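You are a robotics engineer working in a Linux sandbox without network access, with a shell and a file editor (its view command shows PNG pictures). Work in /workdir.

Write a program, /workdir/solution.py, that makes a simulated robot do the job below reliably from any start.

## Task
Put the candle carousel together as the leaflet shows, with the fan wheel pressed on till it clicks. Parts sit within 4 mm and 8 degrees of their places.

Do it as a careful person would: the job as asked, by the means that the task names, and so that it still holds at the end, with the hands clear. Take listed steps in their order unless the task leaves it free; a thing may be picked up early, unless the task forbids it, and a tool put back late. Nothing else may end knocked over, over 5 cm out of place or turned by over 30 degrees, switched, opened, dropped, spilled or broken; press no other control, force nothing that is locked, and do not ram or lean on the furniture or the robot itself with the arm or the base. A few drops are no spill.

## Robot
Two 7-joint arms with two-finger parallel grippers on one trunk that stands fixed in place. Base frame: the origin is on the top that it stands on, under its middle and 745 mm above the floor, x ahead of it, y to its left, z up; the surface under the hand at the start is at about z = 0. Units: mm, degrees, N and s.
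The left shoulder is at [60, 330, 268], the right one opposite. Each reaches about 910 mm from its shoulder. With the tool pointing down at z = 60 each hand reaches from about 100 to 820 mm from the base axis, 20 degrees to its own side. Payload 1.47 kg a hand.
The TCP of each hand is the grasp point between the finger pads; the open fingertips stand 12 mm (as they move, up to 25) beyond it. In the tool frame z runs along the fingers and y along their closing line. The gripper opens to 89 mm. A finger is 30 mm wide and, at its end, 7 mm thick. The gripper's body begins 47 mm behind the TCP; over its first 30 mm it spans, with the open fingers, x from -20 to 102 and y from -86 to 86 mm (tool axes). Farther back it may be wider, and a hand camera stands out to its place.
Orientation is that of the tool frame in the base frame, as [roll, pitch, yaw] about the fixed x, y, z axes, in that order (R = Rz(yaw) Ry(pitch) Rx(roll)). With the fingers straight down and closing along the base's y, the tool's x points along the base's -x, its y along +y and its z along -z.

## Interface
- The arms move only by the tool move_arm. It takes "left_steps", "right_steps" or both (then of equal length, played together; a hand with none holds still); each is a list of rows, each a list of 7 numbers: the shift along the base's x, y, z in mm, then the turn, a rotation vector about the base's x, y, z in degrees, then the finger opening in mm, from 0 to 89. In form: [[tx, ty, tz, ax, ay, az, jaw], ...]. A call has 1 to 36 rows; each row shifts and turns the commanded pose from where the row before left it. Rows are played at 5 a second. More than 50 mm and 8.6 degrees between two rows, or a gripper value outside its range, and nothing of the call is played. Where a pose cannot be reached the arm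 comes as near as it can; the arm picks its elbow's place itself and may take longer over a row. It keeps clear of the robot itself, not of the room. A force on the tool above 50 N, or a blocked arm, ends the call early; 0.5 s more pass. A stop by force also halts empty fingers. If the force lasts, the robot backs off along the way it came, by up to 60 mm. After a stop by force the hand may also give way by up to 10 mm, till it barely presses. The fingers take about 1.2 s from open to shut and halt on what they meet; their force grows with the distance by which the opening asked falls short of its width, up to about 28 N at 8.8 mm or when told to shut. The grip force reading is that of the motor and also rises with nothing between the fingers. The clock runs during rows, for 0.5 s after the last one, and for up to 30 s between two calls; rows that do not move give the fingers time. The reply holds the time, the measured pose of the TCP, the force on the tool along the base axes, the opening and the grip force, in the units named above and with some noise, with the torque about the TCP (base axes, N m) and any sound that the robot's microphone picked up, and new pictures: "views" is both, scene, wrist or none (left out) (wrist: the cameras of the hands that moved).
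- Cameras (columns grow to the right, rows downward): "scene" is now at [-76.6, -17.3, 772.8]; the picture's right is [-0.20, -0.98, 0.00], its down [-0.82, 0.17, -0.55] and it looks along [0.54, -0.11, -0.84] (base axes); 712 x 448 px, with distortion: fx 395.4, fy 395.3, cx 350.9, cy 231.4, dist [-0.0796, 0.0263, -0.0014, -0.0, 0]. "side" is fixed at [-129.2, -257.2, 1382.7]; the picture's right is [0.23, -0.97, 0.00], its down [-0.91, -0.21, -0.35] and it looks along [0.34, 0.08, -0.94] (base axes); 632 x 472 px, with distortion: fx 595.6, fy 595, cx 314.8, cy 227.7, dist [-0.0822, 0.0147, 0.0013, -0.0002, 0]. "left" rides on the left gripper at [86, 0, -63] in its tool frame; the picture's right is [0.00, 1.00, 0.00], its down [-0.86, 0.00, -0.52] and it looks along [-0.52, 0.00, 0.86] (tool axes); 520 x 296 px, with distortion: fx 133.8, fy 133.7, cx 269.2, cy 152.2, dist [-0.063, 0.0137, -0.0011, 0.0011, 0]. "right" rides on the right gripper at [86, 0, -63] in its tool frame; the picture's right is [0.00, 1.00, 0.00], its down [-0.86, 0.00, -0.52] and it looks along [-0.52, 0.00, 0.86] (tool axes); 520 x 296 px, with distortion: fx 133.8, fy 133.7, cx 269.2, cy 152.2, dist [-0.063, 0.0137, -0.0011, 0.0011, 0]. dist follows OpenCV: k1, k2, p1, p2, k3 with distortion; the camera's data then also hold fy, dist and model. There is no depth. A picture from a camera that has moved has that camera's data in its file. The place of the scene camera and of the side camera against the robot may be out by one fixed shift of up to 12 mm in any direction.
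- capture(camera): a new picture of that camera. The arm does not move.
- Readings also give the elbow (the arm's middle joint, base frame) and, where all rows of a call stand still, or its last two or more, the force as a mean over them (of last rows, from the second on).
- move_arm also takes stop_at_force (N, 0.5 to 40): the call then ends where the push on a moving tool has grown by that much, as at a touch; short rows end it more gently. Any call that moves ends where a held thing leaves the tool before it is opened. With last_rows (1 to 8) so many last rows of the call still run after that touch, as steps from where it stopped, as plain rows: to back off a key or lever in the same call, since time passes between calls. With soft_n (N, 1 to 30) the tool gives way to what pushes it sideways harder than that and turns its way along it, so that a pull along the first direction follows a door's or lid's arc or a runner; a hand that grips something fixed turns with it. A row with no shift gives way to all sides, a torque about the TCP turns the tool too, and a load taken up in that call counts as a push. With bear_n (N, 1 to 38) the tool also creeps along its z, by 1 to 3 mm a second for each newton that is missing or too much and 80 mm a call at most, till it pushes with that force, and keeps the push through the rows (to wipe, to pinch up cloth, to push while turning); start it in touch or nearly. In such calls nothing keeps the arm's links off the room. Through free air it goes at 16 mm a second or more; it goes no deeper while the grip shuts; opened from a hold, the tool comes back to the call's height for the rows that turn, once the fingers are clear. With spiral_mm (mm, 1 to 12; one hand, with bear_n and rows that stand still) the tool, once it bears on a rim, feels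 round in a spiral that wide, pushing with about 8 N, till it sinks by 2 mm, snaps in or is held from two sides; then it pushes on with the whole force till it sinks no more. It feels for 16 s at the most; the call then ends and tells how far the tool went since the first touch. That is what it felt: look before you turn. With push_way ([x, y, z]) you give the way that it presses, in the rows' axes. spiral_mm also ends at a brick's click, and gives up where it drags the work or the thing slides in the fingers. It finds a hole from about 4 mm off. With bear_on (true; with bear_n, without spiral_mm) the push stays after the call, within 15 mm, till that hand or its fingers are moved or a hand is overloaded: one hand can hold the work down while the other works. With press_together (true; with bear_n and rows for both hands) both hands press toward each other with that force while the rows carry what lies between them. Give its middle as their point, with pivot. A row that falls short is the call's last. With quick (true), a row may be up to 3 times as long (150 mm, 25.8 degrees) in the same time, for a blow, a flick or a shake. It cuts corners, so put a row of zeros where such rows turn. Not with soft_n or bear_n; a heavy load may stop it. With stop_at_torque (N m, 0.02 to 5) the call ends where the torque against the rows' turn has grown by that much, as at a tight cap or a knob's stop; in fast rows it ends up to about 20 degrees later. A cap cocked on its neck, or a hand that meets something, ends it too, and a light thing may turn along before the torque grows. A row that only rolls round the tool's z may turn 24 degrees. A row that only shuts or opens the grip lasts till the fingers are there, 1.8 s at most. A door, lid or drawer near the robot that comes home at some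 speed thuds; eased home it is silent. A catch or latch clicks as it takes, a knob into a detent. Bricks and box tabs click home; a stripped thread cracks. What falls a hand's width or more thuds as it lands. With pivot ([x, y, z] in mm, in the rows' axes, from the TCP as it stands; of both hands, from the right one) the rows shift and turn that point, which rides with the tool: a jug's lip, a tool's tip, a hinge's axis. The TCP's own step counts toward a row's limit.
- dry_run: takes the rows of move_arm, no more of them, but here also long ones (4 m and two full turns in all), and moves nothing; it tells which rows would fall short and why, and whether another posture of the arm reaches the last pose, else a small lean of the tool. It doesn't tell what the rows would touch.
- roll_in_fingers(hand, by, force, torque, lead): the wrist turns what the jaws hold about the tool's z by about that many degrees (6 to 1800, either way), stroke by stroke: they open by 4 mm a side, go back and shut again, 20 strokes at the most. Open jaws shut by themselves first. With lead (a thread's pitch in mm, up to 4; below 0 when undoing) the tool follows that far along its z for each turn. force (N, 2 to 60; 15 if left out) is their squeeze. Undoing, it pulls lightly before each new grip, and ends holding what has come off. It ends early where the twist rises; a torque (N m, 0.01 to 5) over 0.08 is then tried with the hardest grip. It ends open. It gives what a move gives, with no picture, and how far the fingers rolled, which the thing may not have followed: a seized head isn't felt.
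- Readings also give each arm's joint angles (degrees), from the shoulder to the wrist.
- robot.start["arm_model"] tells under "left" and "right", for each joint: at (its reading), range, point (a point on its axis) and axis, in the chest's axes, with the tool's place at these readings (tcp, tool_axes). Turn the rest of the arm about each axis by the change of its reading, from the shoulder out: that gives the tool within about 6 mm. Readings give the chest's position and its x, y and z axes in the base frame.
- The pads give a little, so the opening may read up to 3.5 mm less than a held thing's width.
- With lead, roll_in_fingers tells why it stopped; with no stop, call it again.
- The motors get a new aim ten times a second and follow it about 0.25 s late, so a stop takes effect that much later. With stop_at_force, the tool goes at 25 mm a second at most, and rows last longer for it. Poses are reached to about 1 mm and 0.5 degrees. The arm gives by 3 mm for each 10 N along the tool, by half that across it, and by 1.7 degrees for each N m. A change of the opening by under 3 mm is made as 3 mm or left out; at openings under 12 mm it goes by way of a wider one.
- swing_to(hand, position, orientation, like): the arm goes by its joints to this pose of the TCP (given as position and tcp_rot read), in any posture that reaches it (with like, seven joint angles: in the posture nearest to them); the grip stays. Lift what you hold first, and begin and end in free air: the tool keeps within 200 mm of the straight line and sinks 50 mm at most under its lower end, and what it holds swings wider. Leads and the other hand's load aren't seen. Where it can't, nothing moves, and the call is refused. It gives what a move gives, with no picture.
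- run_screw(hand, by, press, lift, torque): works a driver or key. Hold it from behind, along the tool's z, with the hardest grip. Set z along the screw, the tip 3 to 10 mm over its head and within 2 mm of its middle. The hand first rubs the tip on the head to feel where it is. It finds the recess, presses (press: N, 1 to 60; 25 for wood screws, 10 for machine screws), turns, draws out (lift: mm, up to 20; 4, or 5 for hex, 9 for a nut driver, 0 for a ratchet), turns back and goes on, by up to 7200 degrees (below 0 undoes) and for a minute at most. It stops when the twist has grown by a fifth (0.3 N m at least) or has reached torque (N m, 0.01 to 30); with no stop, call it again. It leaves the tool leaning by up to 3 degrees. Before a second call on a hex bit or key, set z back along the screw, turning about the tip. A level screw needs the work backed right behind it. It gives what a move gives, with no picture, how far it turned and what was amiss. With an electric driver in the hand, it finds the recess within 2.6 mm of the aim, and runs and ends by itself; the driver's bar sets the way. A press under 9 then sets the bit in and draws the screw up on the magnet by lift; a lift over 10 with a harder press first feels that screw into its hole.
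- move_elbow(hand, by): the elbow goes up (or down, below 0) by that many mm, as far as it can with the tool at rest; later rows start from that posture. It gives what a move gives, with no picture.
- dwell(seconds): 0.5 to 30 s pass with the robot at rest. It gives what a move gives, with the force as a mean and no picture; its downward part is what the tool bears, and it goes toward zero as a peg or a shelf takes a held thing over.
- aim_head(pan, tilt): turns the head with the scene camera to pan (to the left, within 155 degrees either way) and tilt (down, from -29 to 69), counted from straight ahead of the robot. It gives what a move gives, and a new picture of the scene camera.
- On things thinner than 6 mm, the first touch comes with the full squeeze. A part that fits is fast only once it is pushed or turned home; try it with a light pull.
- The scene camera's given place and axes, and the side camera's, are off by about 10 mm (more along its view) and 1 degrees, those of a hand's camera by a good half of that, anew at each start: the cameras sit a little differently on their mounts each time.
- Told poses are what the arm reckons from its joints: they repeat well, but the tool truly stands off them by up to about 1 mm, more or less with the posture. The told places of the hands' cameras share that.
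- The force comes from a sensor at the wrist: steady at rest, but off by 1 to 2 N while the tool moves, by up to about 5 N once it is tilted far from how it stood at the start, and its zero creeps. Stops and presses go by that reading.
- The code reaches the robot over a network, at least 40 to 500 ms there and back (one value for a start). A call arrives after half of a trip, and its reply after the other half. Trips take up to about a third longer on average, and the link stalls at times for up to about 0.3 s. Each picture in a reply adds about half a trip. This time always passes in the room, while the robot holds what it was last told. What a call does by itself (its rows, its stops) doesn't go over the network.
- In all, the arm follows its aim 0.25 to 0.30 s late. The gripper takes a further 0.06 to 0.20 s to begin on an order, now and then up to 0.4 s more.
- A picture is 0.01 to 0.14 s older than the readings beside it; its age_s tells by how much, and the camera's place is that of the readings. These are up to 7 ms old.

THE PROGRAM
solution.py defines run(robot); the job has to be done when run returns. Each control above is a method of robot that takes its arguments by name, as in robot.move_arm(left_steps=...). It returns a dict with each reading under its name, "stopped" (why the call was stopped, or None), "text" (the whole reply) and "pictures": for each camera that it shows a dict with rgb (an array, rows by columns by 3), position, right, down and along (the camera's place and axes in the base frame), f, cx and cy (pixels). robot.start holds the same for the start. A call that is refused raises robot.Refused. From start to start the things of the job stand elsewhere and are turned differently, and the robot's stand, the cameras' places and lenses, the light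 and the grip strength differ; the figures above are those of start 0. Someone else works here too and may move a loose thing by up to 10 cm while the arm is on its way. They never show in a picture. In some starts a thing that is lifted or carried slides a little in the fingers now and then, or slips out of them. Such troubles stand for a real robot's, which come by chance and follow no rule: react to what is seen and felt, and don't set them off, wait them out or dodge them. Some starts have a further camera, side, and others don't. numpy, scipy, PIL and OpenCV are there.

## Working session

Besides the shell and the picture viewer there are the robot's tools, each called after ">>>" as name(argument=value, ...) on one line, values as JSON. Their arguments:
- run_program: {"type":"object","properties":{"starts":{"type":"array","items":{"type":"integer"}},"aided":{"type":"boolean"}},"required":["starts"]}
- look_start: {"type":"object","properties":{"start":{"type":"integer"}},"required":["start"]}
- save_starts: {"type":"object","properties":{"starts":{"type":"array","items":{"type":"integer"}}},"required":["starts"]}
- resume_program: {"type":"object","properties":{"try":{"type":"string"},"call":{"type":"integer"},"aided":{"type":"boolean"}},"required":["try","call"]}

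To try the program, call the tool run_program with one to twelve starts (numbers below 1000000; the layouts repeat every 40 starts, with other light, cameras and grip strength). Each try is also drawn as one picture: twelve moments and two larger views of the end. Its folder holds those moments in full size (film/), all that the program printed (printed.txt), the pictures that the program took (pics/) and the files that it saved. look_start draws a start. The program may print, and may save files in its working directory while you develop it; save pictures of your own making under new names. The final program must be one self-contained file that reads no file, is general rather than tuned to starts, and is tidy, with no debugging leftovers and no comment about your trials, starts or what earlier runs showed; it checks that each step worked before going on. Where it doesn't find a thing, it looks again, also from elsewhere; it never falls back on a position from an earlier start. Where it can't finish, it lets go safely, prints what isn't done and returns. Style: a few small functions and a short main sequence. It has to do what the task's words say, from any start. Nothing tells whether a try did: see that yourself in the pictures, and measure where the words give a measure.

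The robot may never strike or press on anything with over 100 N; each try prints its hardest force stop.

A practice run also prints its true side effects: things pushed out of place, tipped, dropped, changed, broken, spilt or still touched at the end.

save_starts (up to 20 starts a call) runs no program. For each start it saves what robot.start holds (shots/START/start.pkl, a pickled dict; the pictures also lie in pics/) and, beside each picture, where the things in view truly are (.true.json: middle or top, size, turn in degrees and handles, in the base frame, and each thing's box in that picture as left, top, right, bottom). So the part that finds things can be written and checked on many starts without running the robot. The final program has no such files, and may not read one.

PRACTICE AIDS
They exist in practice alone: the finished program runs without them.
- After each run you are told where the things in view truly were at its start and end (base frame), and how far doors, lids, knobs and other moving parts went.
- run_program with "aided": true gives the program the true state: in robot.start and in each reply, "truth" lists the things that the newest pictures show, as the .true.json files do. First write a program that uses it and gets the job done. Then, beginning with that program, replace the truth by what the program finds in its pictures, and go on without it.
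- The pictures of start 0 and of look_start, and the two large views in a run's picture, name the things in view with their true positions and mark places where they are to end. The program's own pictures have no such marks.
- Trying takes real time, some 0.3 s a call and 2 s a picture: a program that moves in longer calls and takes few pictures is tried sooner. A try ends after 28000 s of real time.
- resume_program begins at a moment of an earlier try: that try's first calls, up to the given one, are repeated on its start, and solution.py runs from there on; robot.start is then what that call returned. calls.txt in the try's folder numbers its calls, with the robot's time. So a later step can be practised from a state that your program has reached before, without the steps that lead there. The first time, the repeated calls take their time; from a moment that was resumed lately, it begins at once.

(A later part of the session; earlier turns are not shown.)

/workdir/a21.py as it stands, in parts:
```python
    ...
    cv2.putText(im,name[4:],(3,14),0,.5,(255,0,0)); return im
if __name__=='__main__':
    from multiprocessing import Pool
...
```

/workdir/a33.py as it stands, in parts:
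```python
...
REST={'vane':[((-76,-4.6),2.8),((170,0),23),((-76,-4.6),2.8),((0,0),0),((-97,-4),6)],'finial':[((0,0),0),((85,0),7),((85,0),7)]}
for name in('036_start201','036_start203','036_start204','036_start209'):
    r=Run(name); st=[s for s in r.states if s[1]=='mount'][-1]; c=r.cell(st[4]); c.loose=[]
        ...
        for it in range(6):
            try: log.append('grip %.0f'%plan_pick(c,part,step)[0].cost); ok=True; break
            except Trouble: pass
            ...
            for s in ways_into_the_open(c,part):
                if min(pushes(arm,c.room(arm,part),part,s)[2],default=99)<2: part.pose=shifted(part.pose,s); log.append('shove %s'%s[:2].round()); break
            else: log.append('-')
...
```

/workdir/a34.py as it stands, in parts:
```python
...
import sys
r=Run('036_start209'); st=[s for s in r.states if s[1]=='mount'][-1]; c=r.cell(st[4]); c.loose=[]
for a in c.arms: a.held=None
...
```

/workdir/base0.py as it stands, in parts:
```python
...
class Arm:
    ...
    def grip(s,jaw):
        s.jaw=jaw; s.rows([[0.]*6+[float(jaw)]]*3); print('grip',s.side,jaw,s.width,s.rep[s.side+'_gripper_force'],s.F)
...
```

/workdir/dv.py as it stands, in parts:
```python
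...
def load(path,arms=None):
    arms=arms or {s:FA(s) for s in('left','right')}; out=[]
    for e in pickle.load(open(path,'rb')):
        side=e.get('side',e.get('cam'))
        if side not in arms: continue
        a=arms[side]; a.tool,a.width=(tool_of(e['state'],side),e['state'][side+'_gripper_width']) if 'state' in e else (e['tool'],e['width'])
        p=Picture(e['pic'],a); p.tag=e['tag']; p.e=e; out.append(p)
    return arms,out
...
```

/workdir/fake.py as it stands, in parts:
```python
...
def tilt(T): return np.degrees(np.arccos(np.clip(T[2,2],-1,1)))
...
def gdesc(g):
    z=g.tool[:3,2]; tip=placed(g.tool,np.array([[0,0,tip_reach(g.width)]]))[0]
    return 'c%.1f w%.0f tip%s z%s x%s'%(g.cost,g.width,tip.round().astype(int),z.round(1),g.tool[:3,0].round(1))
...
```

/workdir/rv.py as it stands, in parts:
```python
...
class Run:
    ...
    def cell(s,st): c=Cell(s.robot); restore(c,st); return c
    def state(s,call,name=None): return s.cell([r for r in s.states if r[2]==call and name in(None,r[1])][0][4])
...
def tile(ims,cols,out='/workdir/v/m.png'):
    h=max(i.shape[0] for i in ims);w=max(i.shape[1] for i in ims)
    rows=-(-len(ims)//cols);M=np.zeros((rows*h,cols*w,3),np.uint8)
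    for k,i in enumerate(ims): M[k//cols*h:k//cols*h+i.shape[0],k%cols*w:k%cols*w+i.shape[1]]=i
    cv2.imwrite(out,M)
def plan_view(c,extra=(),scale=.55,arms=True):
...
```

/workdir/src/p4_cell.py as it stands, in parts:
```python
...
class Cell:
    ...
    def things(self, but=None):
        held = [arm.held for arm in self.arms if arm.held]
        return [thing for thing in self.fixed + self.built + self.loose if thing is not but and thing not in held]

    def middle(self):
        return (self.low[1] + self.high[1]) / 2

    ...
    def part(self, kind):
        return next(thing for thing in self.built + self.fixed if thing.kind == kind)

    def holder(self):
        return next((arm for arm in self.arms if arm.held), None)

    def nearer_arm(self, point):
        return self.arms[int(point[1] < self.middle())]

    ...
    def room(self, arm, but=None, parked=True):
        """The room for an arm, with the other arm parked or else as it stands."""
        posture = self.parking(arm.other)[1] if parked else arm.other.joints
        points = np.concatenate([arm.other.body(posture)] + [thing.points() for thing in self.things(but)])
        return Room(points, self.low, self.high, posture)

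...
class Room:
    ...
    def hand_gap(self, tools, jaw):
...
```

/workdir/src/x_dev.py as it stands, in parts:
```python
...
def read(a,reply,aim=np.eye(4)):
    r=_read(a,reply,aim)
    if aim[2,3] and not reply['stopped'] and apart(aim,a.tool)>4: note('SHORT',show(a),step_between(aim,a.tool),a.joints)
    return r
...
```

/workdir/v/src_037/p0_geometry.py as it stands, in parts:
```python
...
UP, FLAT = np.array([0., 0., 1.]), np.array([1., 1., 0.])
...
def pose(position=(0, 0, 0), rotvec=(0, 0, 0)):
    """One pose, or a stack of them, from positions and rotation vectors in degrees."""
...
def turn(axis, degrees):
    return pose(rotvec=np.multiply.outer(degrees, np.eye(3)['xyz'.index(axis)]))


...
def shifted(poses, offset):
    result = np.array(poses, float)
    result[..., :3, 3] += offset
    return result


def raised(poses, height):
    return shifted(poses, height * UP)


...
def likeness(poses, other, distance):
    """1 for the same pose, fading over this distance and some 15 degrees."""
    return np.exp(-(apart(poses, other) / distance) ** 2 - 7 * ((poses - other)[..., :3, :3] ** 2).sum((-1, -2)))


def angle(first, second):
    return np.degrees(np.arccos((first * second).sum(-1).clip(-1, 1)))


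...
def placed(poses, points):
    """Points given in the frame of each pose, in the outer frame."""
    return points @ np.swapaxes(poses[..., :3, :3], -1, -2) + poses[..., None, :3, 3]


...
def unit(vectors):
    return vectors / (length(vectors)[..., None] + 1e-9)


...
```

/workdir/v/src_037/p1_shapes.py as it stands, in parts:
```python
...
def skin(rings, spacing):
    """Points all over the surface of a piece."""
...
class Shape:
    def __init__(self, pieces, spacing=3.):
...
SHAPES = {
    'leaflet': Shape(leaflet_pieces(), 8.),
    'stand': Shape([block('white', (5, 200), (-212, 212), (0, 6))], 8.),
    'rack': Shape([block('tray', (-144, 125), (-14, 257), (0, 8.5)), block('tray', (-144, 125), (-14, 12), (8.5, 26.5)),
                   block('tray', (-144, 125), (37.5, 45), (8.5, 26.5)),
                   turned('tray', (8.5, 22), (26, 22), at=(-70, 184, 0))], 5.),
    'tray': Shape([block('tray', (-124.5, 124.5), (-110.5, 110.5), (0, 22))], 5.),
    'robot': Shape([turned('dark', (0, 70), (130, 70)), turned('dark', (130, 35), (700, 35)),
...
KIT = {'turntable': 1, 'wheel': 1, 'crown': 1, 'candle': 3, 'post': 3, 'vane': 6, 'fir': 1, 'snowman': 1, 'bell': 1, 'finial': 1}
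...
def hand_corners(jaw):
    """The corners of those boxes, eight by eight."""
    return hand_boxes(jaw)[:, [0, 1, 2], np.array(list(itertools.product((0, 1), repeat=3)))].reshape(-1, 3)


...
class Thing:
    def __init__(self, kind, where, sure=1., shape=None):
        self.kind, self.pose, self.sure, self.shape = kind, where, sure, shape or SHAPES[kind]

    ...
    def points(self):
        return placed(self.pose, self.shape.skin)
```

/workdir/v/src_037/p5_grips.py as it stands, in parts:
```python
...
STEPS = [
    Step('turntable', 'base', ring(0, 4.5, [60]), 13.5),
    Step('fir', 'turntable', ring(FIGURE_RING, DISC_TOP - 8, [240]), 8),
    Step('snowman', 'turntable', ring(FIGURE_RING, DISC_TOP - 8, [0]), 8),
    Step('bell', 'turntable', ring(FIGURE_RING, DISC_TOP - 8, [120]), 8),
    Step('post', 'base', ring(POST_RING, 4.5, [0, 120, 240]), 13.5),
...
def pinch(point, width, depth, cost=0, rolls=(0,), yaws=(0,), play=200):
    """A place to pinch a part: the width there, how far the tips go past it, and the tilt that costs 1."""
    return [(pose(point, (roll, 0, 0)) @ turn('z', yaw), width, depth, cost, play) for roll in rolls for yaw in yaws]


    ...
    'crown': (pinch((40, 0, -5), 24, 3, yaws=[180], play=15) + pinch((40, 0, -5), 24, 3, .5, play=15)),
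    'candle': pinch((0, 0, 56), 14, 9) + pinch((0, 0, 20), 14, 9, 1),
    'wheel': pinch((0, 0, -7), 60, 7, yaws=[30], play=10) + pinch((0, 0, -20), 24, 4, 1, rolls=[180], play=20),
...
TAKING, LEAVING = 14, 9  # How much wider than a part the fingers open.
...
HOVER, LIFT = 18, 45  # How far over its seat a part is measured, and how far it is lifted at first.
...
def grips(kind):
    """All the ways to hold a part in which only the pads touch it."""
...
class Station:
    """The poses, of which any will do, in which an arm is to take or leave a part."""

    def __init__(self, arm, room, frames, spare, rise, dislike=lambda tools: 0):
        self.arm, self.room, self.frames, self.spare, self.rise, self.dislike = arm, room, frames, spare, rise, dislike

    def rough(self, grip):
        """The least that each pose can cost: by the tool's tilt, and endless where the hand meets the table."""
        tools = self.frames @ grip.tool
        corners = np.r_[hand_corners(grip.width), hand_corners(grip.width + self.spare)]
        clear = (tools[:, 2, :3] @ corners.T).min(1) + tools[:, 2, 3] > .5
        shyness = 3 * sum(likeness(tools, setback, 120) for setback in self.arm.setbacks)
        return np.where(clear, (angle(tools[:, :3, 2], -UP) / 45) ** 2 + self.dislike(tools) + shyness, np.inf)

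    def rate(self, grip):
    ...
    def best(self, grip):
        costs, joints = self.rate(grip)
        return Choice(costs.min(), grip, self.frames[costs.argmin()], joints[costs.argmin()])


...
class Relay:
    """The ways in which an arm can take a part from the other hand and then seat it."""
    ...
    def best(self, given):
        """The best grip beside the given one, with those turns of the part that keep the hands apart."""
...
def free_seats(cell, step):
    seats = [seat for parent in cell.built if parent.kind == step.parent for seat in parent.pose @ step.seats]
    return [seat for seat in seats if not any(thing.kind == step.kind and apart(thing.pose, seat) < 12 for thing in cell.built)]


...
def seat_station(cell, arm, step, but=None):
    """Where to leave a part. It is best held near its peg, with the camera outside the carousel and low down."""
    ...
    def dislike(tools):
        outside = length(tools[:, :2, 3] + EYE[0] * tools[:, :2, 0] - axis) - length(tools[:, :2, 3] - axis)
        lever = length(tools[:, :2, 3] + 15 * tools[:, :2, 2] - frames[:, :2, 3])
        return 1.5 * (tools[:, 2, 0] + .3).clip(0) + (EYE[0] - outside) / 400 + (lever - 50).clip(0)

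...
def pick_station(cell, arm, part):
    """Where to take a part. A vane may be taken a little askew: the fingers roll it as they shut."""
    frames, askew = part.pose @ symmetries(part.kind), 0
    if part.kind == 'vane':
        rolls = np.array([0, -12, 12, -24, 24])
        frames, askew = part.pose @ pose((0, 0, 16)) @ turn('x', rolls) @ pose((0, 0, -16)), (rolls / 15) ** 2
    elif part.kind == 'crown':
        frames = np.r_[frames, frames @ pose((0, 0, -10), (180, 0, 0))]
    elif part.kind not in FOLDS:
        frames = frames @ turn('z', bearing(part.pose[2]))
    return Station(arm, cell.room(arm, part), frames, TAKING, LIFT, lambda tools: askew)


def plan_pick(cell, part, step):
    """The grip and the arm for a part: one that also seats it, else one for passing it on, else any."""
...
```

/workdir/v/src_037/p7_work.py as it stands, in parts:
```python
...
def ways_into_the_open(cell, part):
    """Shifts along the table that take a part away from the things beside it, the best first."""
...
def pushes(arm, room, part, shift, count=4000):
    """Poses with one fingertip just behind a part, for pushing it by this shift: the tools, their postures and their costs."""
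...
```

```bash
cd /workdir; export OMP_NUM_THREADS=1; cat > a39.py <<'E'
from rv import *
r=Run('041_start220')
c=r.state(335,'pick_up')
p=[q for q in c.loose if q.kind=='post'][0]
a=c.arms[0]
st=pick_station(c,a,p)
t=time.time()
G=grips('post')
rough=np.array([g.cost+st.rough(g).min() for g in G])
order=np.argsort(rough)
res=[(k,rough[k],st.best(G[k]).cost) for k in order]
print(time.time()-t)
print([(n,round(a,1),round(b,1)) for n,(k,a,b) in enumerate(res) if np.isfinite(b)][:20])
for n,k in list(enumerate(order))[:400:10]: 
    tools=st.frames@G[k].tool; j=st.rough(G[k]).argmin()
    print(n,gdesc(G[k]),st.room.hand_gap(tools[j][None],G[k].width),st.room.hand_gap(tools[j][None],G[k].width+14))
E
python a39.py; python - <<'E'
import json,glob
for f in sorted(glob.glob('/workdir/shots/0/pics/*scene*.true.json')+glob.glob('/workdir/shots/0/*scene*.true.json'))[:1]:
    for t in json.load(open(f))['things']: print(t)
E
```

```text
2.110172748565674
[(527, np.float64(2.0), np.float64(3.0)), (528, np.float64(2.0), np.float64(3.0)), (629, np.float64(2.3), np.float64(3.0)), (630, np.float64(2.3), np.float64(3.0)), (631, np.float64(2.3), np.float64(3.0)), (632, np.float64(2.3), np.float64(3.0)), (744, np.float64(2.5), np.float64(3.1)), (747, np.float64(2.5), np.float64(3.1)), (823, np.float64(2.8), np.float64(3.1)), (824, np.float64(2.8), np.float64(3.1)), (825, np.float64(2.8), np.float64(3.1)), (826, np.float64(2.8), np.float64(3.1)), (913, np.float64(3.0), np.float64(3.1)), (914, np.float64(3.0), np.float64(2.9)), (915, np.float64(3.0), np.float64(3.0)), (916, np.float64(3.0), np.float64(3.0)), (917, np.float64(3.0), np.float64(3.2)), (920, np.float64(3.0), np.float64(3.3)), (944, np.float64(3.1), np.float64(3.9)), (945, np.float64(3.1), np.float64(3.9))]
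0 c0.2 w18 tip[ 11   0 106] z[ 1. -0. -0.] x[0. 0. 1.] [0.] [0.]
10 c0.3 w18 tip[-10   0 104] z[-1.  -0.  -0.2] x[ 0.2 -0.  -1. ] [0.] [0.]
20 c0.4 w18 tip[-10   0  99] z[-1.  -0.  -0.2] x[ 0.2 -0.  -1. ] [0.] [0.]
30 c0.5 w18 tip[-12   0 103] z[-1.   0.   0.2] x[-0.2 -0.  -1. ] [0.] [0.]
40 c0.5 w18 tip[-9  0 99] z[-1.  -0.  -0.2] x[ 0.2 -0.  -1. ] [0.] [0.]
50 c0.6 w18 tip[ -9   0 113] z[-1.   0.   0.2] x[-0.2 -0.  -1. ] [0.] [0.]
60 c0.6 w18 tip[  9   0 114] z[0.9 0.  0.3] x[-0.3  0.   0.9] [0.] [0.]
70 c0.3 w18 tip[-12   0 105] z[-0.9 -0.  -0.5] x[ 0.5 -0.  -0.9] [0.] [0.]
80 c0.8 w16 tip[-8  0 69] z[-1.  -0.  -0.2] x[ 0.2 -0.  -1. ] [0.] [0.]
90 c0.7 w18 tip[ -7   0 114] z[-0.9  0.   0.3] x[-0.3 -0.  -0.9] [0.] [0.]
100 c1.0 w16 tip[-9  0 75] z[-1. -0. -0.] x[ 0. -0. -1.] [0.] [0.]
110 c0.2 w18 tip[  7   0 100] z[ 0.8 -0.  -0.6] x[0.6 0.  0.8] [0.] [0.]
120 c1.0 w18 tip[ -7   0 100] z[-1.  -0.  -0.2] x[ 0.2 -0.  -1. ] [0.] [0.]
130 c0.6 w18 tip[  7   0 116] z[0.9 0.  0.5] x[-0.5  0.   0.9] [0.] [0.]
140 c1.1 w16 tip[-8  0 75] z[-1. -0. -0.] x[ 0. -0. -1.] [0.] [0.2]
150 c0.3 w18 tip[-12   0 103] z[-0.8 -0.  -0.6] x[ 0.6 -0.  -0.8] [0.] [0.]
160 c0.9 w16 tip[-7  0 73] z[-0.9  0.   0.3] x[-0.3 -0.  -0.9] [0.] [0.]
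170 c0.7 w18 tip[-11   0 107] z[-0.9  0.   0.5] x[-0.5 -0.  -0.9] [0.] [0.]
180 c1.0 w16 tip[ 9  0 72] z[ 0.9 -0.  -0.3] x[0.3 0.  0.9] [0.] [0.]
190 c0.5 w18 tip[-11   0 104] z[-0.8 -0.  -0.6] x[ 0.6 -0.  -0.8] [0.] [0.]
200 c0.0 w18 tip[-7  0 98] z[-0.6 -0.  -0.8] x[ 0.8 -0.  -0.6] [0.] [0.]
210 c1.2 w18 tip[ -9   0 118] z[-1.   0.   0.2] x[-0.2 -0.  -1. ] [0.] [0.]
220 c1.1 w18 tip[-14   0 112] z[-0.9 -0.  -0.3] x[ 0.3 -0.  -0.9] [0.] [0.]
230 c1.3 w17 tip[-8  0 35] z[-1. -0. -0.] x[ 0. -0. -1.] [0.] [0.2]
240 c0.6 w16 tip[ 7  0 64] z[ 0.8 -0.  -0.6] x[0.6 0.  0.8] [0.] [0.]
250 c1.2 w16 tip[-6  0 77] z[-0.9  0.   0.3] x[-0.3 -0.  -0.9] [0.] [0.]
260 c1.4 w18 tip[11  0 98] z[1.  0.  0.2] x[-0.2  0.   1. ] [0.] [0.]
270 c1.3 w17 tip[-7  0 32] z[-0.9 -0.  -0.3] x[ 0.3 -0.  -0.9] [0.] [0.]
280 c0.7 w16 tip[-6  0 65] z[-0.8 -0.  -0.6] x[ 0.6 -0.  -0.8] [0.] [0.]
290 c1.5 w16 tip[-6  0 65] z[-1. -0. -0.] x[ 0. -0. -1.] [1.] [1.5]
300 c0.3 w18 tip[-11   0 101] z[-0.6 -0.  -0.8] x[ 0.8 -0.  -0.6] [0.] [0.]
310 c1.5 w17 tip[-8  0 41] z[-1.   0.   0.2] x[-0.2 -0.  -1. ] [0.] [0.]
320 c1.4 w17 tip[ 7  0 27] z[ 0.9 -0.  -0.3] x[0.3 0.  0.9] [0.] [0.]
330 c1.5 w17 tip[-8  0 39] z[-1.  -0.  -0.2] x[ 0.2 -0.  -1. ] [0.] [0.]
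340 c1.6 w18 tip[  7   0 107] z[1.  0.  0.2] x[-0.2  0.   1. ] [0.] [0.]
350 c1.4 w18 tip[ -7   0 104] z[-0.9 -0.  -0.3] x[ 0.3 -0.  -0.9] [0.] [0.]
360 c0.9 w18 tip[-10   0 104] z[-0.8 -0.  -0.6] x[ 0.6 -0.  -0.8] [0.] [0.]
370 c1.6 w17 tip[ 8  0 31] z[1.  0.  0.2] x[-0.2  0.   1. ] [0.] [0.]
380 c1.7 w16 tip[-9  0 80] z[-1. -0. -0.] x[ 0. -0. -1.] [0.] [0.]
390 c1.0 w16 tip[ 3  0 61] z[ 0.8 -0.  -0.6] x[0.6 0.  0.8] [0.] [0.]
{'name': 'carousel base', 'centre': [324.0, -53.0, 9.0], 'size': [204.0, 204.0, 19.0], 'yaw': -88.0, 'tilt': 0, 'foot_top_z': [0.0, 19.0], 'box': [287, 231, 379, 315]}
{'name': 'red turntable', 'centre': [470.0, 130.0, 87.0], 'size': [96.0, 96.0, 159.0], 'yaw': -90.0, 'tilt': 0, 'foot_top_z': [7.0, 166.0], 'box': [224, 184, 266, 243]}
{'name': 'wooden fir', 'centre': [259.0, 93.0, 31.0], 'size': [26.0, 26.0, 62.0], 'yaw': -85.0, 'tilt': 0, 'foot_top_z': [0.0, 62.0], 'box': [261, 297, 274, 313]}
{'name': 'wooden snowman', 'centre': [365.0, 319.0, 28.0], 'size': [25.0, 25.0, 56.0], 'yaw': -110.0, 'tilt': 0, 'foot_top_z': [0.0, 56.0], 'box': [152, 267, 168, 283]}
{'name': 'wooden bell', 'centre': [254.0, 138.0, 25.0], 'size': [26.0, 26.0, 49.0], 'yaw': -90.0, 'tilt': 0, 'foot_top_z': [0.0, 49.0], 'box': [240, 304, 253, 320]}
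{'name': 'turned post', 'centre': [500.0, 225.0, 71.0], 'size': [18.0, 18.0, 127.0], 'yaw': -90.0, 'tilt': 0, 'foot_top_z': [7.0, 134.0], 'box': [188, 190, 209, 224]}
{'name': 'red candle', 'centre': [368.0, 105.0, 41.0], 'size': [14.0, 14.0, 74.0], 'yaw': -90.0, 'tilt': 0, 'foot_top_z': [4.0, 78.0], 'box': [251, 247, 263, 265]}
{'name': 'turned post', 'centre': [470.0, 280.0, 71.0], 'size': [18.0, 18.0, 127.0], 'yaw': -90.0, 'tilt': 0, 'foot_top_z': [7.0, 134.0], 'box': [161, 204, 185, 238]}
{'name': 'red candle', 'centre': [368.0, 165.0, 41.0], 'size': [14.0, 14.0, 74.0], 'yaw': -90.0, 'tilt': 0, 'foot_top_z': [4.0, 78.0], 'box': [223, 250, 235, 269]}
{'name': 'turned post', 'centre': [435.0, 225.0, 71.0], 'size': [18.0, 18.0, 127.0], 'yaw': -90.0, 'tilt': 0, 'foot_top_z': [7.0, 134.0], 'box': [186, 214, 209, 248]}
{'name': 'red candle', 'centre': [368.0, 225.0, 41.0], 'size': [14.0, 14.0, 74.0], 'yaw': -90.0, 'tilt': 0, 'foot_top_z': [4.0, 78.0], 'box': [194, 255, 208, 273]}
{'name': 'green crown piece', 'centre': [340.0, -242.0, 31.0], 'size': [145.0, 126.0, 10.0], 'yaw': -29.0, 'tilt': 0, 'foot_top_z': [26.0, 36.0], 'box': [386, 224, 448, 280]}
{'name': 'fan vane', 'centre': [397.0, -528.0, 9.0], 'size': [108.0, 33.0, 26.0], 'yaw': -81.0, 'tilt': 75, 'foot_top_z': [-13.0, 32.0], 'box': [498, 204, 541, 224]}
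{'name': 'fan vane', 'centre': [340.0, -391.0, 29.0], 'size': [108.0, 33.0, 26.0], 'yaw': 91.0, 'tilt': 0, 'foot_top_z': [16.0, 42.0], 'box': [454, 229, 501, 243]}
{'name': 'fan vane', 'centre': [384.0, -390.0, 29.0], 'size': [108.0, 33.0, 26.0], 'yaw': 91.0, 'tilt': 0, 'foot_top_z': [16.0, 42.0], 'box': [447, 213, 493, 227]}
{'name': 'fan vane', 'centre': [608.0, -436.0, 9.0], 'size': [108.0, 33.0, 26.0], 'yaw': -36.0, 'tilt': 75, 'foot_top_z': [-13.0, 32.0], 'box': [446, 141, 466, 172]}
```

```bash
cd /workdir; export OMP_NUM_THREADS=1; cat > a40.py <<'E'
# idealised: every kind resting on its side anywhere; is there a grip, and a way on to the seat?
from rv import *
import sys
kinds,count,seed=sys.argv[1].split(','),int(sys.argv[2]),int(sys.argv[3]); rng=np.random.default_rng(seed)
def rest(kind):
    S=SHAPES[kind]; P=S.corners; com=S.skin.mean(0); d=unit(rng.normal(size=3))
    for s in np.geomspace(.15,.002,60):
        D=unit(d+s*rng.normal(size=(40,3))); D[0]=d; d=D[((P-com)@D.T).max(0).argmin()]
    R=Rotation.align_vectors([[0,0,-1]],[d])[0].as_matrix(); T=np.eye(4); T[:3,:3]=R; T=turn('z',rng.uniform(0,360))@T
    T[:3,3]=-T[:3,:3]@com; T[2,3]-=placed(T,P)[:,2].min(); return T
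for kind in kinds:
  res=collections.Counter(); step=[s for s in STEPS if s.kind==kind][0]
  for name in('036_start201','036_start203','036_start204','036_start209'):
    r=Run(name); n=0
    sts=[s for s in r.states if s[1]=='mount']
    for st in sts:
        c=r.cell(st[4])
        if c.holder(): continue
        if len(free_seats(c,step))==1 and all(not free_seats(c,s) for s in STEPS[:STEPS.index(step)]): break
    others=[t for t in c.loose if t.kind!=kind]
    F=np.concatenate([t.points() for t in c.things() if t.kind in('base','rack','tray','leaflet','stand','robot')]); F=F[F[:,2]<40]; tree=cKDTree(F[:,:2])
    c.loose=others; O=cKDTree(np.concatenate([t.points() for t in c.things() if t.kind in KIT]+[np.zeros((1,3))]))
    b=c.part('base').pose[:3,3]
    while n<count:
        T=shifted(rest(kind),(*(b[:2]+rng.uniform(-1,1,2)*(200,380)),0)); part=Thing(kind,T); P=part.points()
        if P[:,0].min()<100 or (P>c.high).any() or (P<c.low).any(): continue
        d,i=tree.query(P[:,:2]); on='table'
        if d.max()<3.6:
            tops=[F[js,2].max() for js in tree.query_ball_point(P[::9,:2],4)]
            if max(tops)-min(tops)>1.5: continue
            top=max(tops); on='z%.0f'%top; part.pose=raised(T,20 if 19.5<top<23 else top)
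        elif d.min()<3.6 or rng.random()<.75: continue
        if O.query(part.points())[0].min()<3: continue
        c.loose=others+[part]
        n+=1; t=time.time(); log=[]; start=(part.middle()-b).round(); ok=False
        for it in range(6):
            try:
                ch,arm=plan_pick(c,part,step); log.append('grip %.0f'%ch.cost); ok=True
                if seat_station(c,arm,step,part).best(ch.grip).cost>9:
                    log.append('relay' if Relay(c,arm.other,step).best(ch.grip).grip else 'NO RELAY')
                break
            except Trouble: pass
            arm=c.nearer_arm(part.middle())
            for s in ways_into_the_open(c,part):
                if min(pushes(arm,c.room(arm,part),part,s)[2],default=99)<2: part.pose=shifted(part.pose,s); log.append('shove %s'%s[:2].round()); break
            else: log.append('-')
            if log.count('-')>1: break
        res[on,'at once' if log[0].startswith('grip') else 'later' if ok else 'FAIL']+=1; res['norelay']+='NO RELAY' in log
        if not log[0].startswith('grip') or 'NO RELAY' in log: print(kind,name[4:],on,start,'tilt %.0f'%tilt(T),log,'%.0fs'%(time.time()-t),flush=True)
  print('==',kind,dict(res),flush=True)
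E
(timeout 550 python a40.py post,candle,fir,turntable 3 1 > v/o1.txt 2>&1 &) ; timeout 550 python a40.py snowman,bell,finial,crown,wheel 3 1 > v/o2.txt 2>&1; sleep 20; cat v/o1.txt v/o2.txt
```

```text
post start201 z9 [  99. -249.   17.] tilt 90 ['-', '-'] 12s
post start204 z22 [119. 314.  29.] tilt 90 ['-', '-'] 3s
post start209 z9 [  72. -244.   17.] tilt 90 ['-', '-'] 18s
post start209 table [-124.  288.    9.] tilt 90 ['-', '-'] 8s
== post {('z9', 'FAIL'): 2, 'norelay': 0, ('table', 'at once'): 8, ('z22', 'FAIL'): 1, ('table', 'FAIL'): 1}
candle start201 z22 [  9. 222.  27.] tilt 90 ['-', '-'] 7s
candle start203 z22 [ 79. 223.  27.] tilt 90 ['-', '-'] 7s
candle start203 z9 [  28. -301.   15.] tilt 90 ['shove [-38.  11.]', 'shove [-68.  41.]', 'grip 10'] 12s
candle start204 z9 [  29. -272.   15.] tilt 90 ['-', '-'] 3s
candle start209 z22 [-24. 196.  27.] tilt 90 ['-', '-'] 7s
candle start209 table [-147. -144.    7.] tilt 90 ['shove [ 20. -35.]', '-', '-'] 11s
candle start209 z22 [ -7. 204.  27.] tilt 90 ['-', '-'] 8s
== candle {('table', 'at once'): 5, 'norelay': 0, ('z22', 'FAIL'): 4, ('z9', 'later'): 1, ('z9', 'FAIL'): 1, ('table', 'FAIL'): 1}
fir start209 z22 [ 74. 270.  31.] tilt 98 ['shove [ 69. -40.]', 'grip 6', 'relay'] 19s
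== fir {('z22', 'at once'): 2, 'norelay': 0, ('table', 'at once'): 8, ('z22', 'later'): 1, ('z9', 'at once'): 1}
turntable start201 table [-128.  278.   29.] tilt 109 ['shove [ 52. 193.]', 'grip 5', 'relay'] 5s
== turntable {('table', 'later'): 1, 'norelay': 0, ('table', 'at once'): 11}
== snowman {('table', 'at once'): 11, 'norelay': 0, ('z22', 'at once'): 1}
bell start201 z8 [  77. -231.   18.] tilt 103 ['-', '-'] 7s
bell start203 table [-190.  314.   10.] tilt 103 ['shove [58. 55.]', 'grip 7', 'relay'] 6s
bell start209 z22 [-19. 199.  30.] tilt 103 ['shove [-77. -21.]', 'grip 7', 'relay'] 8s
== bell {('table', 'at once'): 8, 'norelay': 0, ('z8', 'FAIL'): 1, ('table', 'later'): 1, ('z9', 'at once'): 1, ('z22', 'later'): 1}
finial start201 table [-108.  109.    8.] tilt 88 ['shove [10. 39.]', 'grip 6', 'relay'] 17s
finial start201 table [163. -52.   8.] tilt 88 ['shove [10. 39.]', 'grip 9', 'relay'] 14s
finial start203 table [-109.  342.    8.] tilt 88 ['grip 3', 'NO RELAY'] 8s
finial start203 table [-164.  359.    8.] tilt 88 ['grip 6', 'NO RELAY'] 5s
finial start209 z22 [ 29. 300.  28.] tilt 88 ['-', '-'] 6s
== finial {('table', 'later'): 2, 'norelay': 2, ('z9', 'at once'): 2, ('table', 'at once'): 7, ('z22', 'FAIL'): 1}
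crown start201 table [155.  -9.  62.] tilt 90 ['-', '-'] 3s
== crown {('table', 'FAIL'): 1, 'norelay': 0, ('table', 'at once'): 9, ('z9', 'at once'): 1, ('z22', 'at once'): 1}
wheel start204 table [-183.  266.   13.] tilt 0 ['shove [ 51. 193.]', '-', '-'] 4s
== wheel {('z9', 'at once'): 3, 'norelay': 0, ('table', 'at once'): 6, ('table', 'FAIL'): 1, ('z22', 'at once'): 2}
```

```bash
cd /workdir; export OMP_NUM_THREADS=1; cp -r src v/src_041; python - <<'E'
import re
p='src/p1_shapes.py'; s=open(p).read()
s=s.replace("(-110.5, 110.5), (0, 22))","(-110.5, 110.5), (0, 20.5))"); open(p,'w').write(s)
p='src/p5_grips.py'; s=open(p).read()
s=s.replace('''    def __init__(self, arm, room, frames, spare, rise, dislike=lambda tools: 0):
        self.arm, self.room, self.frames, self.spare, self.rise, self.dislike = arm, room, frames, spare, rise, dislike

    def rough(self, grip):
        """The least that each pose can cost: by the tool's tilt, and endless where the hand meets the table."""
        tools = self.frames @ grip.tool
        corners = np.r_[hand_corners(grip.width), hand_corners(grip.width + self.spare)]
        clear = (tools[:, 2, :3] @ corners.T).min(1) + tools[:, 2, 3] > .5
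        shyness = 3 * sum(likeness(tools, setback, 120) for setback in self.arm.setbacks)
        return np.where(clear, (angle(tools[:, :3, 2], -UP) / 45) ** 2 + self.dislike(tools) + shyness, np.inf)
''','''    def __init__(self, arm, room, frames, spare, rise, dislike=lambda tools: 0, floor=0):
        self.arm, self.room, self.frames, self.spare, self.rise = arm, room, frames, spare, rise
        self.dislike, self.floor = dislike, floor

    def rough(self, grip):
        """The least that each pose can cost: by the tool's tilt and its depth under the floor; endless in the table."""
        tools = self.frames @ grip.tool
        corners = np.r_[hand_corners(grip.width), hand_corners(grip.width + self.spare)]
        heights = (tools[:, 2, :3] @ corners.T).min(1) + tools[:, 2, 3]
        costs = (angle(tools[:, :3, 2], -UP) / 45) ** 2 + 3 * (self.floor - heights).clip(0, 2) + self.dislike(tools)
        return np.where(heights > .5, costs + 3 * sum(likeness(tools, setback, 120) for setback in self.arm.setbacks), np.inf)
''')
s=s.replace('''    return Station(arm, cell.room(arm, part), frames, TAKING, LIFT, lambda tools: askew)
''','''    bottom = part.points()[:, 2].min()
    return Station(arm, cell.room(arm, part), frames, TAKING, LIFT, lambda tools: askew, (bottom + 2) * (bottom > 5))
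''')
s=s.replace("""    'candle': pinch((0, 0, 56), 14, 9) + pinch((0, 0, 20), 14, 9, 1),""","""    'candle': pinch((0, 0, 56), 14, 7.5) + pinch((0, 0, 20), 14, 7.5, 1),""")
open(p,'w').write(s)
E
sed -i 's/        if not log\[0\].startswith(.grip.) or .NO RELAY. in log: print/        if not ok: pickle.dump((name,st[2],kind,part.pose),open("v\/f_%s_%s_%d.pkl"%(kind,name[-3:],n),"wb"))\n&/' a40.py; rm -f v/f_*.pkl
(timeout 550 python a40.py post,candle,fir,turntable 3 1 > v/o1.txt 2>&1 &) ; timeout 550 python a40.py snowman,bell,finial,crown,wheel 3 1 > v/o2.txt 2>&1; sleep 5; cat v/o1.txt v/o2.txt
```

```text
post start201 z9 [  99. -249.   17.] tilt 90 ['-', '-'] 16s
post start209 z9 [  72. -244.   17.] tilt 90 ['-', '-'] 23s
post start209 table [-124.  288.    9.] tilt 90 ['shove [ 0. 80.]', '-', '-'] 13s
== post {('z9', 'FAIL'): 2, 'norelay': 0, ('table', 'at once'): 8, ('z20', 'at once'): 1, ('table', 'FAIL'): 1}
candle start203 z9 [  28. -301.   15.] tilt 90 ['grip 6', 'NO RELAY'] 3s
candle start209 table [-147. -144.    7.] tilt 90 ['shove [ 28. -28.]', '-', '-'] 14s
== candle {('table', 'at once'): 5, 'norelay': 1, ('z21', 'at once'): 3, ('z20', 'at once'): 1, ('z9', 'at once'): 2, ('table', 'FAIL'): 1}
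== fir {('z20', 'at once'): 2, 'norelay': 0, ('table', 'at once'): 8, ('z9', 'at once'): 1, ('z21', 'at once'): 1}
turntable start201 table [-128.  278.   29.] tilt 109 ['shove [ 52. 193.]', 'grip 5', 'relay'] 5s
== turntable {('table', 'later'): 1, 'norelay': 0, ('table', 'at once'): 11}
== snowman {('table', 'at once'): 11, 'norelay': 0, ('z21', 'at once'): 1}
bell start201 z8 [  77. -231.   18.] tilt 103 ['-', '-'] 8s
bell start203 table [-190.  314.   10.] tilt 103 ['shove [58. 55.]', 'grip 7', 'relay'] 7s
== bell {('table', 'at once'): 8, 'norelay': 0, ('z8', 'FAIL'): 1, ('table', 'later'): 1, ('z9', 'at once'): 1, ('z21', 'at once'): 1}
finial start201 table [-108.  109.    8.] tilt 88 ['shove [10. 39.]', 'grip 6', 'relay'] 20s
finial start201 table [163. -52.   8.] tilt 88 ['shove [ 0. 40.]', 'grip 9', 'relay'] 15s
finial start203 table [-109.  342.    8.] tilt 88 ['grip 3', 'NO RELAY'] 10s
finial start203 table [-164.  359.    8.] tilt 88 ['grip 6', 'NO RELAY'] 5s
== finial {('table', 'later'): 2, 'norelay': 2, ('z9', 'at once'): 2, ('table', 'at once'): 7, ('z20', 'at once'): 1}
crown start201 table [155.  -9.  62.] tilt 90 ['-', '-'] 3s
== crown {('table', 'FAIL'): 1, 'norelay': 0, ('table', 'at once'): 9, ('z9', 'at once'): 1, ('z21', 'at once'): 1}
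wheel start204 table [-183.  266.   13.] tilt 0 ['shove [ 51. 193.]', '-', '-'] 5s
== wheel {('z9', 'at once'): 3, 'norelay': 0, ('table', 'at once'): 6, ('table', 'FAIL'): 1, ('z21', 'at once'): 2}
```

```bash
cd /workdir; export OMP_NUM_THREADS=1; cat > a41.py <<'E'
from rv import *
import glob
ims=[]
def load(f):
    name,call,kind,T=pickle.load(open(f,'rb')); r=Run(name); c=r.cell([s for s in r.states if s[1]=='mount' and s[2]==call][0][4])
    part=Thing(kind,T); c.loose=[t for t in c.loose if t.kind!=kind]+[part]; return c,part
if __name__=='__main__':
  for f in sorted(glob.glob('v/f_*.pkl')):
    c,part=load(f); t=time.time()
    out=[]
    for a in c.arms:
        if a.sign*(part.middle()[1]-c.middle())>-260:
            st=pick_station(c,a,part); costs=np.array([g.cost+st.best(g).cost for g in grips(part.kind)]); out.append((a.side,int(np.isfinite(costs).sum()),round(costs.min(),1)))
    print(f,part.middle().round(),out,'%.0fs'%(time.time()-t),flush=True)
    im=plan_view(c,[part.points()],scale=.42,arms=False); cv2.putText(im,f[4:-4],(5,15),0,.5,(0,0,0)); ims.append(im[30:,40:-20]); cv2.putText(ims[-1],f[4:-4],(5,15),0,.5,(0,0,0))
  tile(ims,2)
E
python a41.py
```

```text
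v/f_bell_201_2.pkl [ 346. -327.   18.] [('left', 0, np.float64(inf)), ('right', 0, np.float64(inf))] 2s
v/f_candle_209_2.pkl [ 161. -236.    7.] [('left', 0, np.float64(inf)), ('right', 0, np.float64(inf))] 1s
v/f_crown_201_1.pkl [ 425. -106.   62.] [('left', 0, np.float64(inf)), ('right', 0, np.float64(inf))] 0s
v/f_post_201_1.pkl [ 369. -346.   17.] [('left', 0, np.float64(inf)), ('right', 0, np.float64(inf))] 2s
v/f_post_209_1.pkl [ 353. -307.   17.] [('left', 0, np.float64(inf)), ('right', 0, np.float64(inf))] 2s
v/f_post_209_3.pkl [157. 305.   9.] [('left', 0, np.float64(inf))] 0s
v/f_wheel_204_1.pkl [224. 391.  13.] [('left', 0, np.float64(inf))] 0s
```

View /workdir/v/m.png

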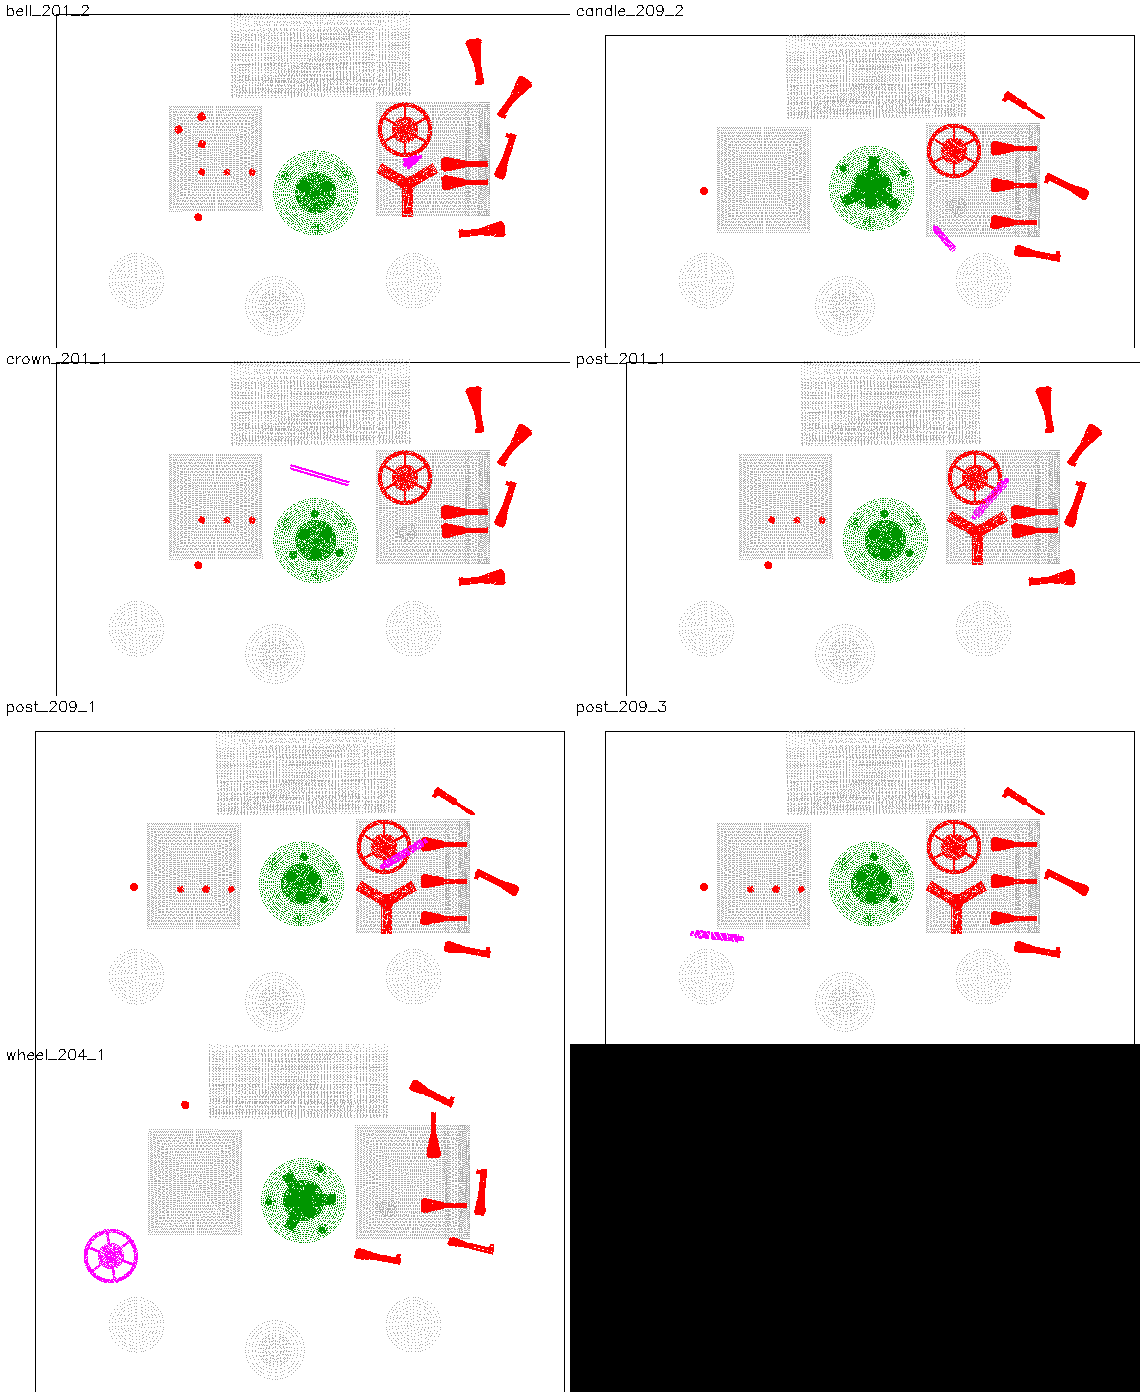

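```bash
cd /workdir; ./build.sh 041_start220 335; sed -n 1,105p src/x_dev.py
```

```text
1894 solution.py


# ======== development only
import pickle, time, traceback, os
np.set_printoptions(suppress=True,precision=1,linewidth=200)
def ypr(T): return np.r_[T[:3,3],Rotation.from_matrix(T[:3,:3]).as_euler('xyz',degrees=True)]
class Dev: calls=0; pics=0; depth=0; log=None; data=None; t0=time.time(); cell=None; cpu={}
def note(*a):
    Dev.log.write('%4d %4.0f %s%s\n'%(Dev.calls,time.time()-Dev.t0,'  '*Dev.depth,' '.join(map(str,a)))); Dev.log.flush()
def dump(*rec): pickle.dump(rec,Dev.data); Dev.data.flush()
def snap(cell):
    T=lambda L:[(t.kind,t.pose.copy(),t.sure) for t in L]
    return dict(fixed=T(cell.fixed),built=T(cell.built),loose=T(cell.loose),table=cell.table,low=cell.low.copy(),high=cell.high.copy(),
      extra={k:v for k,v in vars(cell).items() if isinstance(v,(bool,int,float))},
      arms=[dict(mount_error=a.mount_error,table_colour=a.table_colour,jaw=a.jaw,tool=a.tool,joints=a.joints,width=a.width,clicks=a.clicks,grip=a.grip and tuple(a.grip),held=cell.loose.index(a.held) if a.held in cell.loose else None) for a in cell.arms])
def restore(cell,s,live=False):
    for k in('fixed','built','loose'): setattr(cell,k,[Thing(*t) for t in s[k]])
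    cell.table=s['table']; cell.set_walls(*s['high'][:2],s['low'][1]); vars(cell).update(s['extra'])
    for a,d in zip(cell.arms,s['arms']):
        vars(a).update({k:v for k,v in d.items() if not(live and k in('tool','joints','width'))}); a.grip=d['grip'] and Grip(*d['grip']); a.held=None if d['held'] is None else cell.loose[d['held']]
class Proxy:
    def __init__(s,r): s.r=r; s.start=r.start; s.Refused=r.Refused
    def __getattr__(s,n):
        def f(**k):
            try: rep=getattr(s.r,n)(**k)
            except s.r.Refused as e: Dev.calls+=1; note('REFUSED',n,e); raise
            Dev.calls+=1; Dev.last=rep
            if time.time()-Dev.t0>CAP: raise RuntimeError('out of time')
            if rep['stopped'] and not(k.get('stop_at_force') and 'left' not in rep['stopped'][5:]): note('stopped:',n,rep['stopped'][:150])
            for l in rep['text'].split('\n'):
                if 'heard' in l or 'leant' in l or 'touch' in l[:60] and not l.startswith('stopped'): note(l)
            dump('call',Dev.calls,n,k,[(rep[x+'_joint angles'],rep[x+'_position'],rep[x+'_tcp_rot']) for x in('left','right')],rep['stopped'],[l for l in rep['text'].split('\n') if ':' not in l])
            return rep
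        return f
def show(v):
    if isinstance(v,Thing): return '%s%s s%.2f'%(v.kind,ypr(v.pose),v.sure)
    if isinstance(v,Arm): return v.side[0].upper()
    if isinstance(v,Step): return v.kind
    if isinstance(v,Choice): g=v.grip; return 'cost %.1f w%.0f tip%s z%s lean %.0f'%(v.cost,g.width,placed(g.tool,np.array([[0,0,tip_reach(g.width)]]))[0],g.tool[:3,2],angle((v.frame@g.tool)[:3,2],-UP))
    if isinstance(v,np.ndarray) and v.shape==(4,4): return str(ypr(v))
    if isinstance(v,(float,np.floating)): return '%.2f'%v
    if isinstance(v,(str,bool)): return str(v)
    if isinstance(v,(list,tuple)) and len(v)<30: return ' '.join(filter(None,map(show,v[-3:] if len(v)>5 and isinstance(v[0],Thing) and v[0].kind=='robot' else v)))
    return ''
def traced(name,state=False,quiet=False):
    g=globals(); f=g[name]
    def w(*a,**k):
        if state: dump('state',name,Dev.calls,Dev.pics,snap(Dev.cell))
        t=time.process_time(); args=show(a)
        if not quiet: note(name,args); Dev.depth+=1
        try: r=f(*a,**k)
        except Trouble as e: note('!!',name,e); raise
        finally: Dev.depth-=not quiet; Dev.cpu[name]=Dev.cpu.get(name,0)+time.process_time()-t
        if quiet==1 or (not quiet and show(r)): note(name+' '+args if quiet else '','->',show(r))
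        return r
    g[name]=w
_pic=Arm.picture
def picture(a):
    p=_pic(a); d=dict(Dev.last['pictures'][a.side]); rgb=d.pop('rgb'); Dev.pics+=1; p.n=Dev.pics
    dump('pic',Dev.pics,Dev.calls,a.side,d,cv2.imencode('.png',np.asarray(rgb,np.uint8))[1],snap(Dev.cell),Dev.last.get('truth')); note('picture',Dev.pics,show(a),ypr(a.tool),versus()); return p
def versus():
    a=Dev.cell.holder()
    if not a or not Dev.last.get('truth'): return ''
    mid=placed(a.held.pose,np.array([[-12*(a.held.kind=='crown'),0,0]])+a.held.shape.middle)[0]
    ts=sorted([t for t in Dev.last['truth'] if a.held.kind in t['name']],key=lambda t:length(t['centre']-mid))
    return 'TRUTH %s tilt %d/%.0f'%((ts[0]['centre']-mid)@a.tool[:3,:3],ts[0]['tilt'],angle(a.held.pose[:3,2],UP)) if ts and a.held.kind!='crown' and length(ts[0]['centre']-mid)<40 else ''
Arm.picture=picture
_fit=fit
def fit(shape,where,views,*a,**k):
    r=_fit(shape,where,views,*a,**k); import sys; who=sys._getframe(1).f_code.co_name
    if who in('take','register','calibrate'): note('fit',who,step_between(where@pose(shape.middle),r[0]@pose(shape.middle)),'%.2f'%r[1])
    return r
_hold=Arm.hold
def hold(a,part,where): s=step_between(part.pose@pose(part.shape.middle),where@pose(part.shape.middle)); _hold(a,part,where); note('hold',show(a),'w%.1f'%a.width,(s.reshape(2,3)@a.tool[:3,:3]).ravel(),versus())
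Arm.hold=hold
_read=Arm.read
def read(a,reply,aim=np.eye(4)):
    r=_read(a,reply,aim)
    if aim[2,3] and not reply['stopped'] and apart(aim,a.tool)>4: note('SHORT',show(a),step_between(aim,a.tool),a.joints)
    return r
Arm.read=read
_rb=Router.roundabout
def roundabout(s,e,n): t=time.process_time(); r=_rb(s,e,n); note('roundabout',show(s.arm),len(e),len(n),r and len(r[1]),'%.1fs'%(time.process_time()-t)); return r
Router.roundabout=roundabout
_mc=move_carousel
def move_carousel(cell,ref,m): note('carousel by',ref.kind,step_between(ref.pose,m)[[0,1,5]]); _mc(cell,ref,m)
_Cell=Cell
class Cell(_Cell):
    def __init__(s,r): super().__init__(r); Dev.cell=s
_run=run
RESUME=None; CAP=2400
def run(robot):
    Dev.log=open('trace.txt','w'); Dev.data=open('data.pkl','wb'); Dev.t0=time.time()
    for n in('mount','pick_up','hand_over','put_down','hover','press_wheel'): traced(n,True)
    for n in('survey','calibrate','locate','look_closer','take','insert','confirm','find_parts','shove','feel_peg'): traced(n)
    for n in('find_furniture','plan_pick','lower','measure_held','is_seated','find','levelled','watchers'): traced(n,quiet=1)
    for n in('travel','close_ups','track','examine'): traced(n,quiet=2)
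    if RESUME:
        f=open(RESUME[0],'rb')
        while not((r:=pickle.load(f))[0]=='state' and r[2]==RESUME[1]): pass
        globals()['survey']=lambda cell: restore(cell,r[4],True); Dev.calls=RESUME[1]
        if any(a['clicks'] for a in r[4]['arms']): globals()['press_wheel']=lambda cell: None
    try: _run(Proxy(robot))
    except Exception: note(traceback.format_exc()); print(traceback.format_exc()[-600:])
    note('cpu',{k:round(v) for k,v in Dev.cpu.items()}); print('calls',Dev.calls,'pics',Dev.pics,'real %.0f cpu %.0f'%(time.time()-Dev.t0,time.process_time()),'built',len(Dev.cell.built)-1)
```

>>> resume_program(try="041_start220", call=335)

```text
start 220: the program ran to its end; ended at 1726 s after 577 calls; force stops 0; side effects: none; picture: runs/042_start220/film.png
truly, at the start (base frame, mm): carousel base middle [392.0, -59.0, 9.0], turned -85.0 degrees; red turntable middle [470.0, 130.0, 87.0], turned -90.0 degrees; wooden fir middle [231.0, 188.0, 31.0], turned 88.0 degrees; wooden snowman middle [488.0, 336.0, 28.0], turned -28.0 degrees; wooden bell middle [391.0, 329.0, 25.0], turned -152.0 degrees; turned post middle [500.0, 225.0, 71.0], turned -90.0 degrees; red candle middle [368.0, 105.0, 41.0], turned -90.0 degrees; turned post middle [470.0, 280.0, 71.0], turned -90.0 degrees; red candle middle [368.0, 165.0, 41.0], turned -90.0 degrees; turned post middle [435.0, 225.0, 71.0], turned -90.0 degrees; red candle middle [368.0, 225.0, 41.0], turned -90.0 degrees; green crown piece middle [347.0, -253.0, 31.0], turned -30.0 degrees; fan vane middle [220.0, -491.0, 9.0], turned -132.0 degrees; fan vane middle [344.0, -402.0, 29.0], turned 90.0 degrees; fan vane middle [620.0, -309.0, 9.0], turned -19.0 degrees; fan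 vane middle [432.0, -402.0, 29.0], turned 90.0 degrees
truly, at the end (base frame, mm): carousel base middle [392.0, -59.0, 9.0], turned -85.0 degrees; red turntable middle [392.0, -59.0, 84.0], turned -87.0 degrees; wooden fir middle [409.0, -85.0, 56.0], turned 92.0 degrees; wooden snowman middle [406.0, -32.0, 53.0], turned -18.0 degrees; wooden bell middle [361.0, -61.0, 49.0], turned -41.0 degrees; turned post middle [365.0, -118.0, 68.0], turned -130.0 degrees; red candle middle [427.0, 16.0, 41.0], turned -99.0 degrees; turned post middle [355.0, -7.0, 68.0], turned 141.0 degrees; red candle middle [439.0, -127.0, 41.0], turned -81.0 degrees; turned post middle [456.0, -53.0, 68.0], turned -137.0 degrees; red candle middle [309.0, -67.0, 41.0], turned 134.0 degrees; green crown piece middle [406.0, -58.0, 123.0], turned -85.0 degrees; fan vane middle [386.0, 8.0, 181.0], turned 95.0 degrees; fan vane middle [398.0, -127.0, 181.0], turned -85.0 degrees; fan vane middle [331.0, -31.0, 181.0], turned 155.0 degrees; fan vane middle [337.0, -98.0, 181.0], turned -145.0 degrees
The carousel is complete.
calls 912 pics 112 real 614 cpu 78 built 19
```

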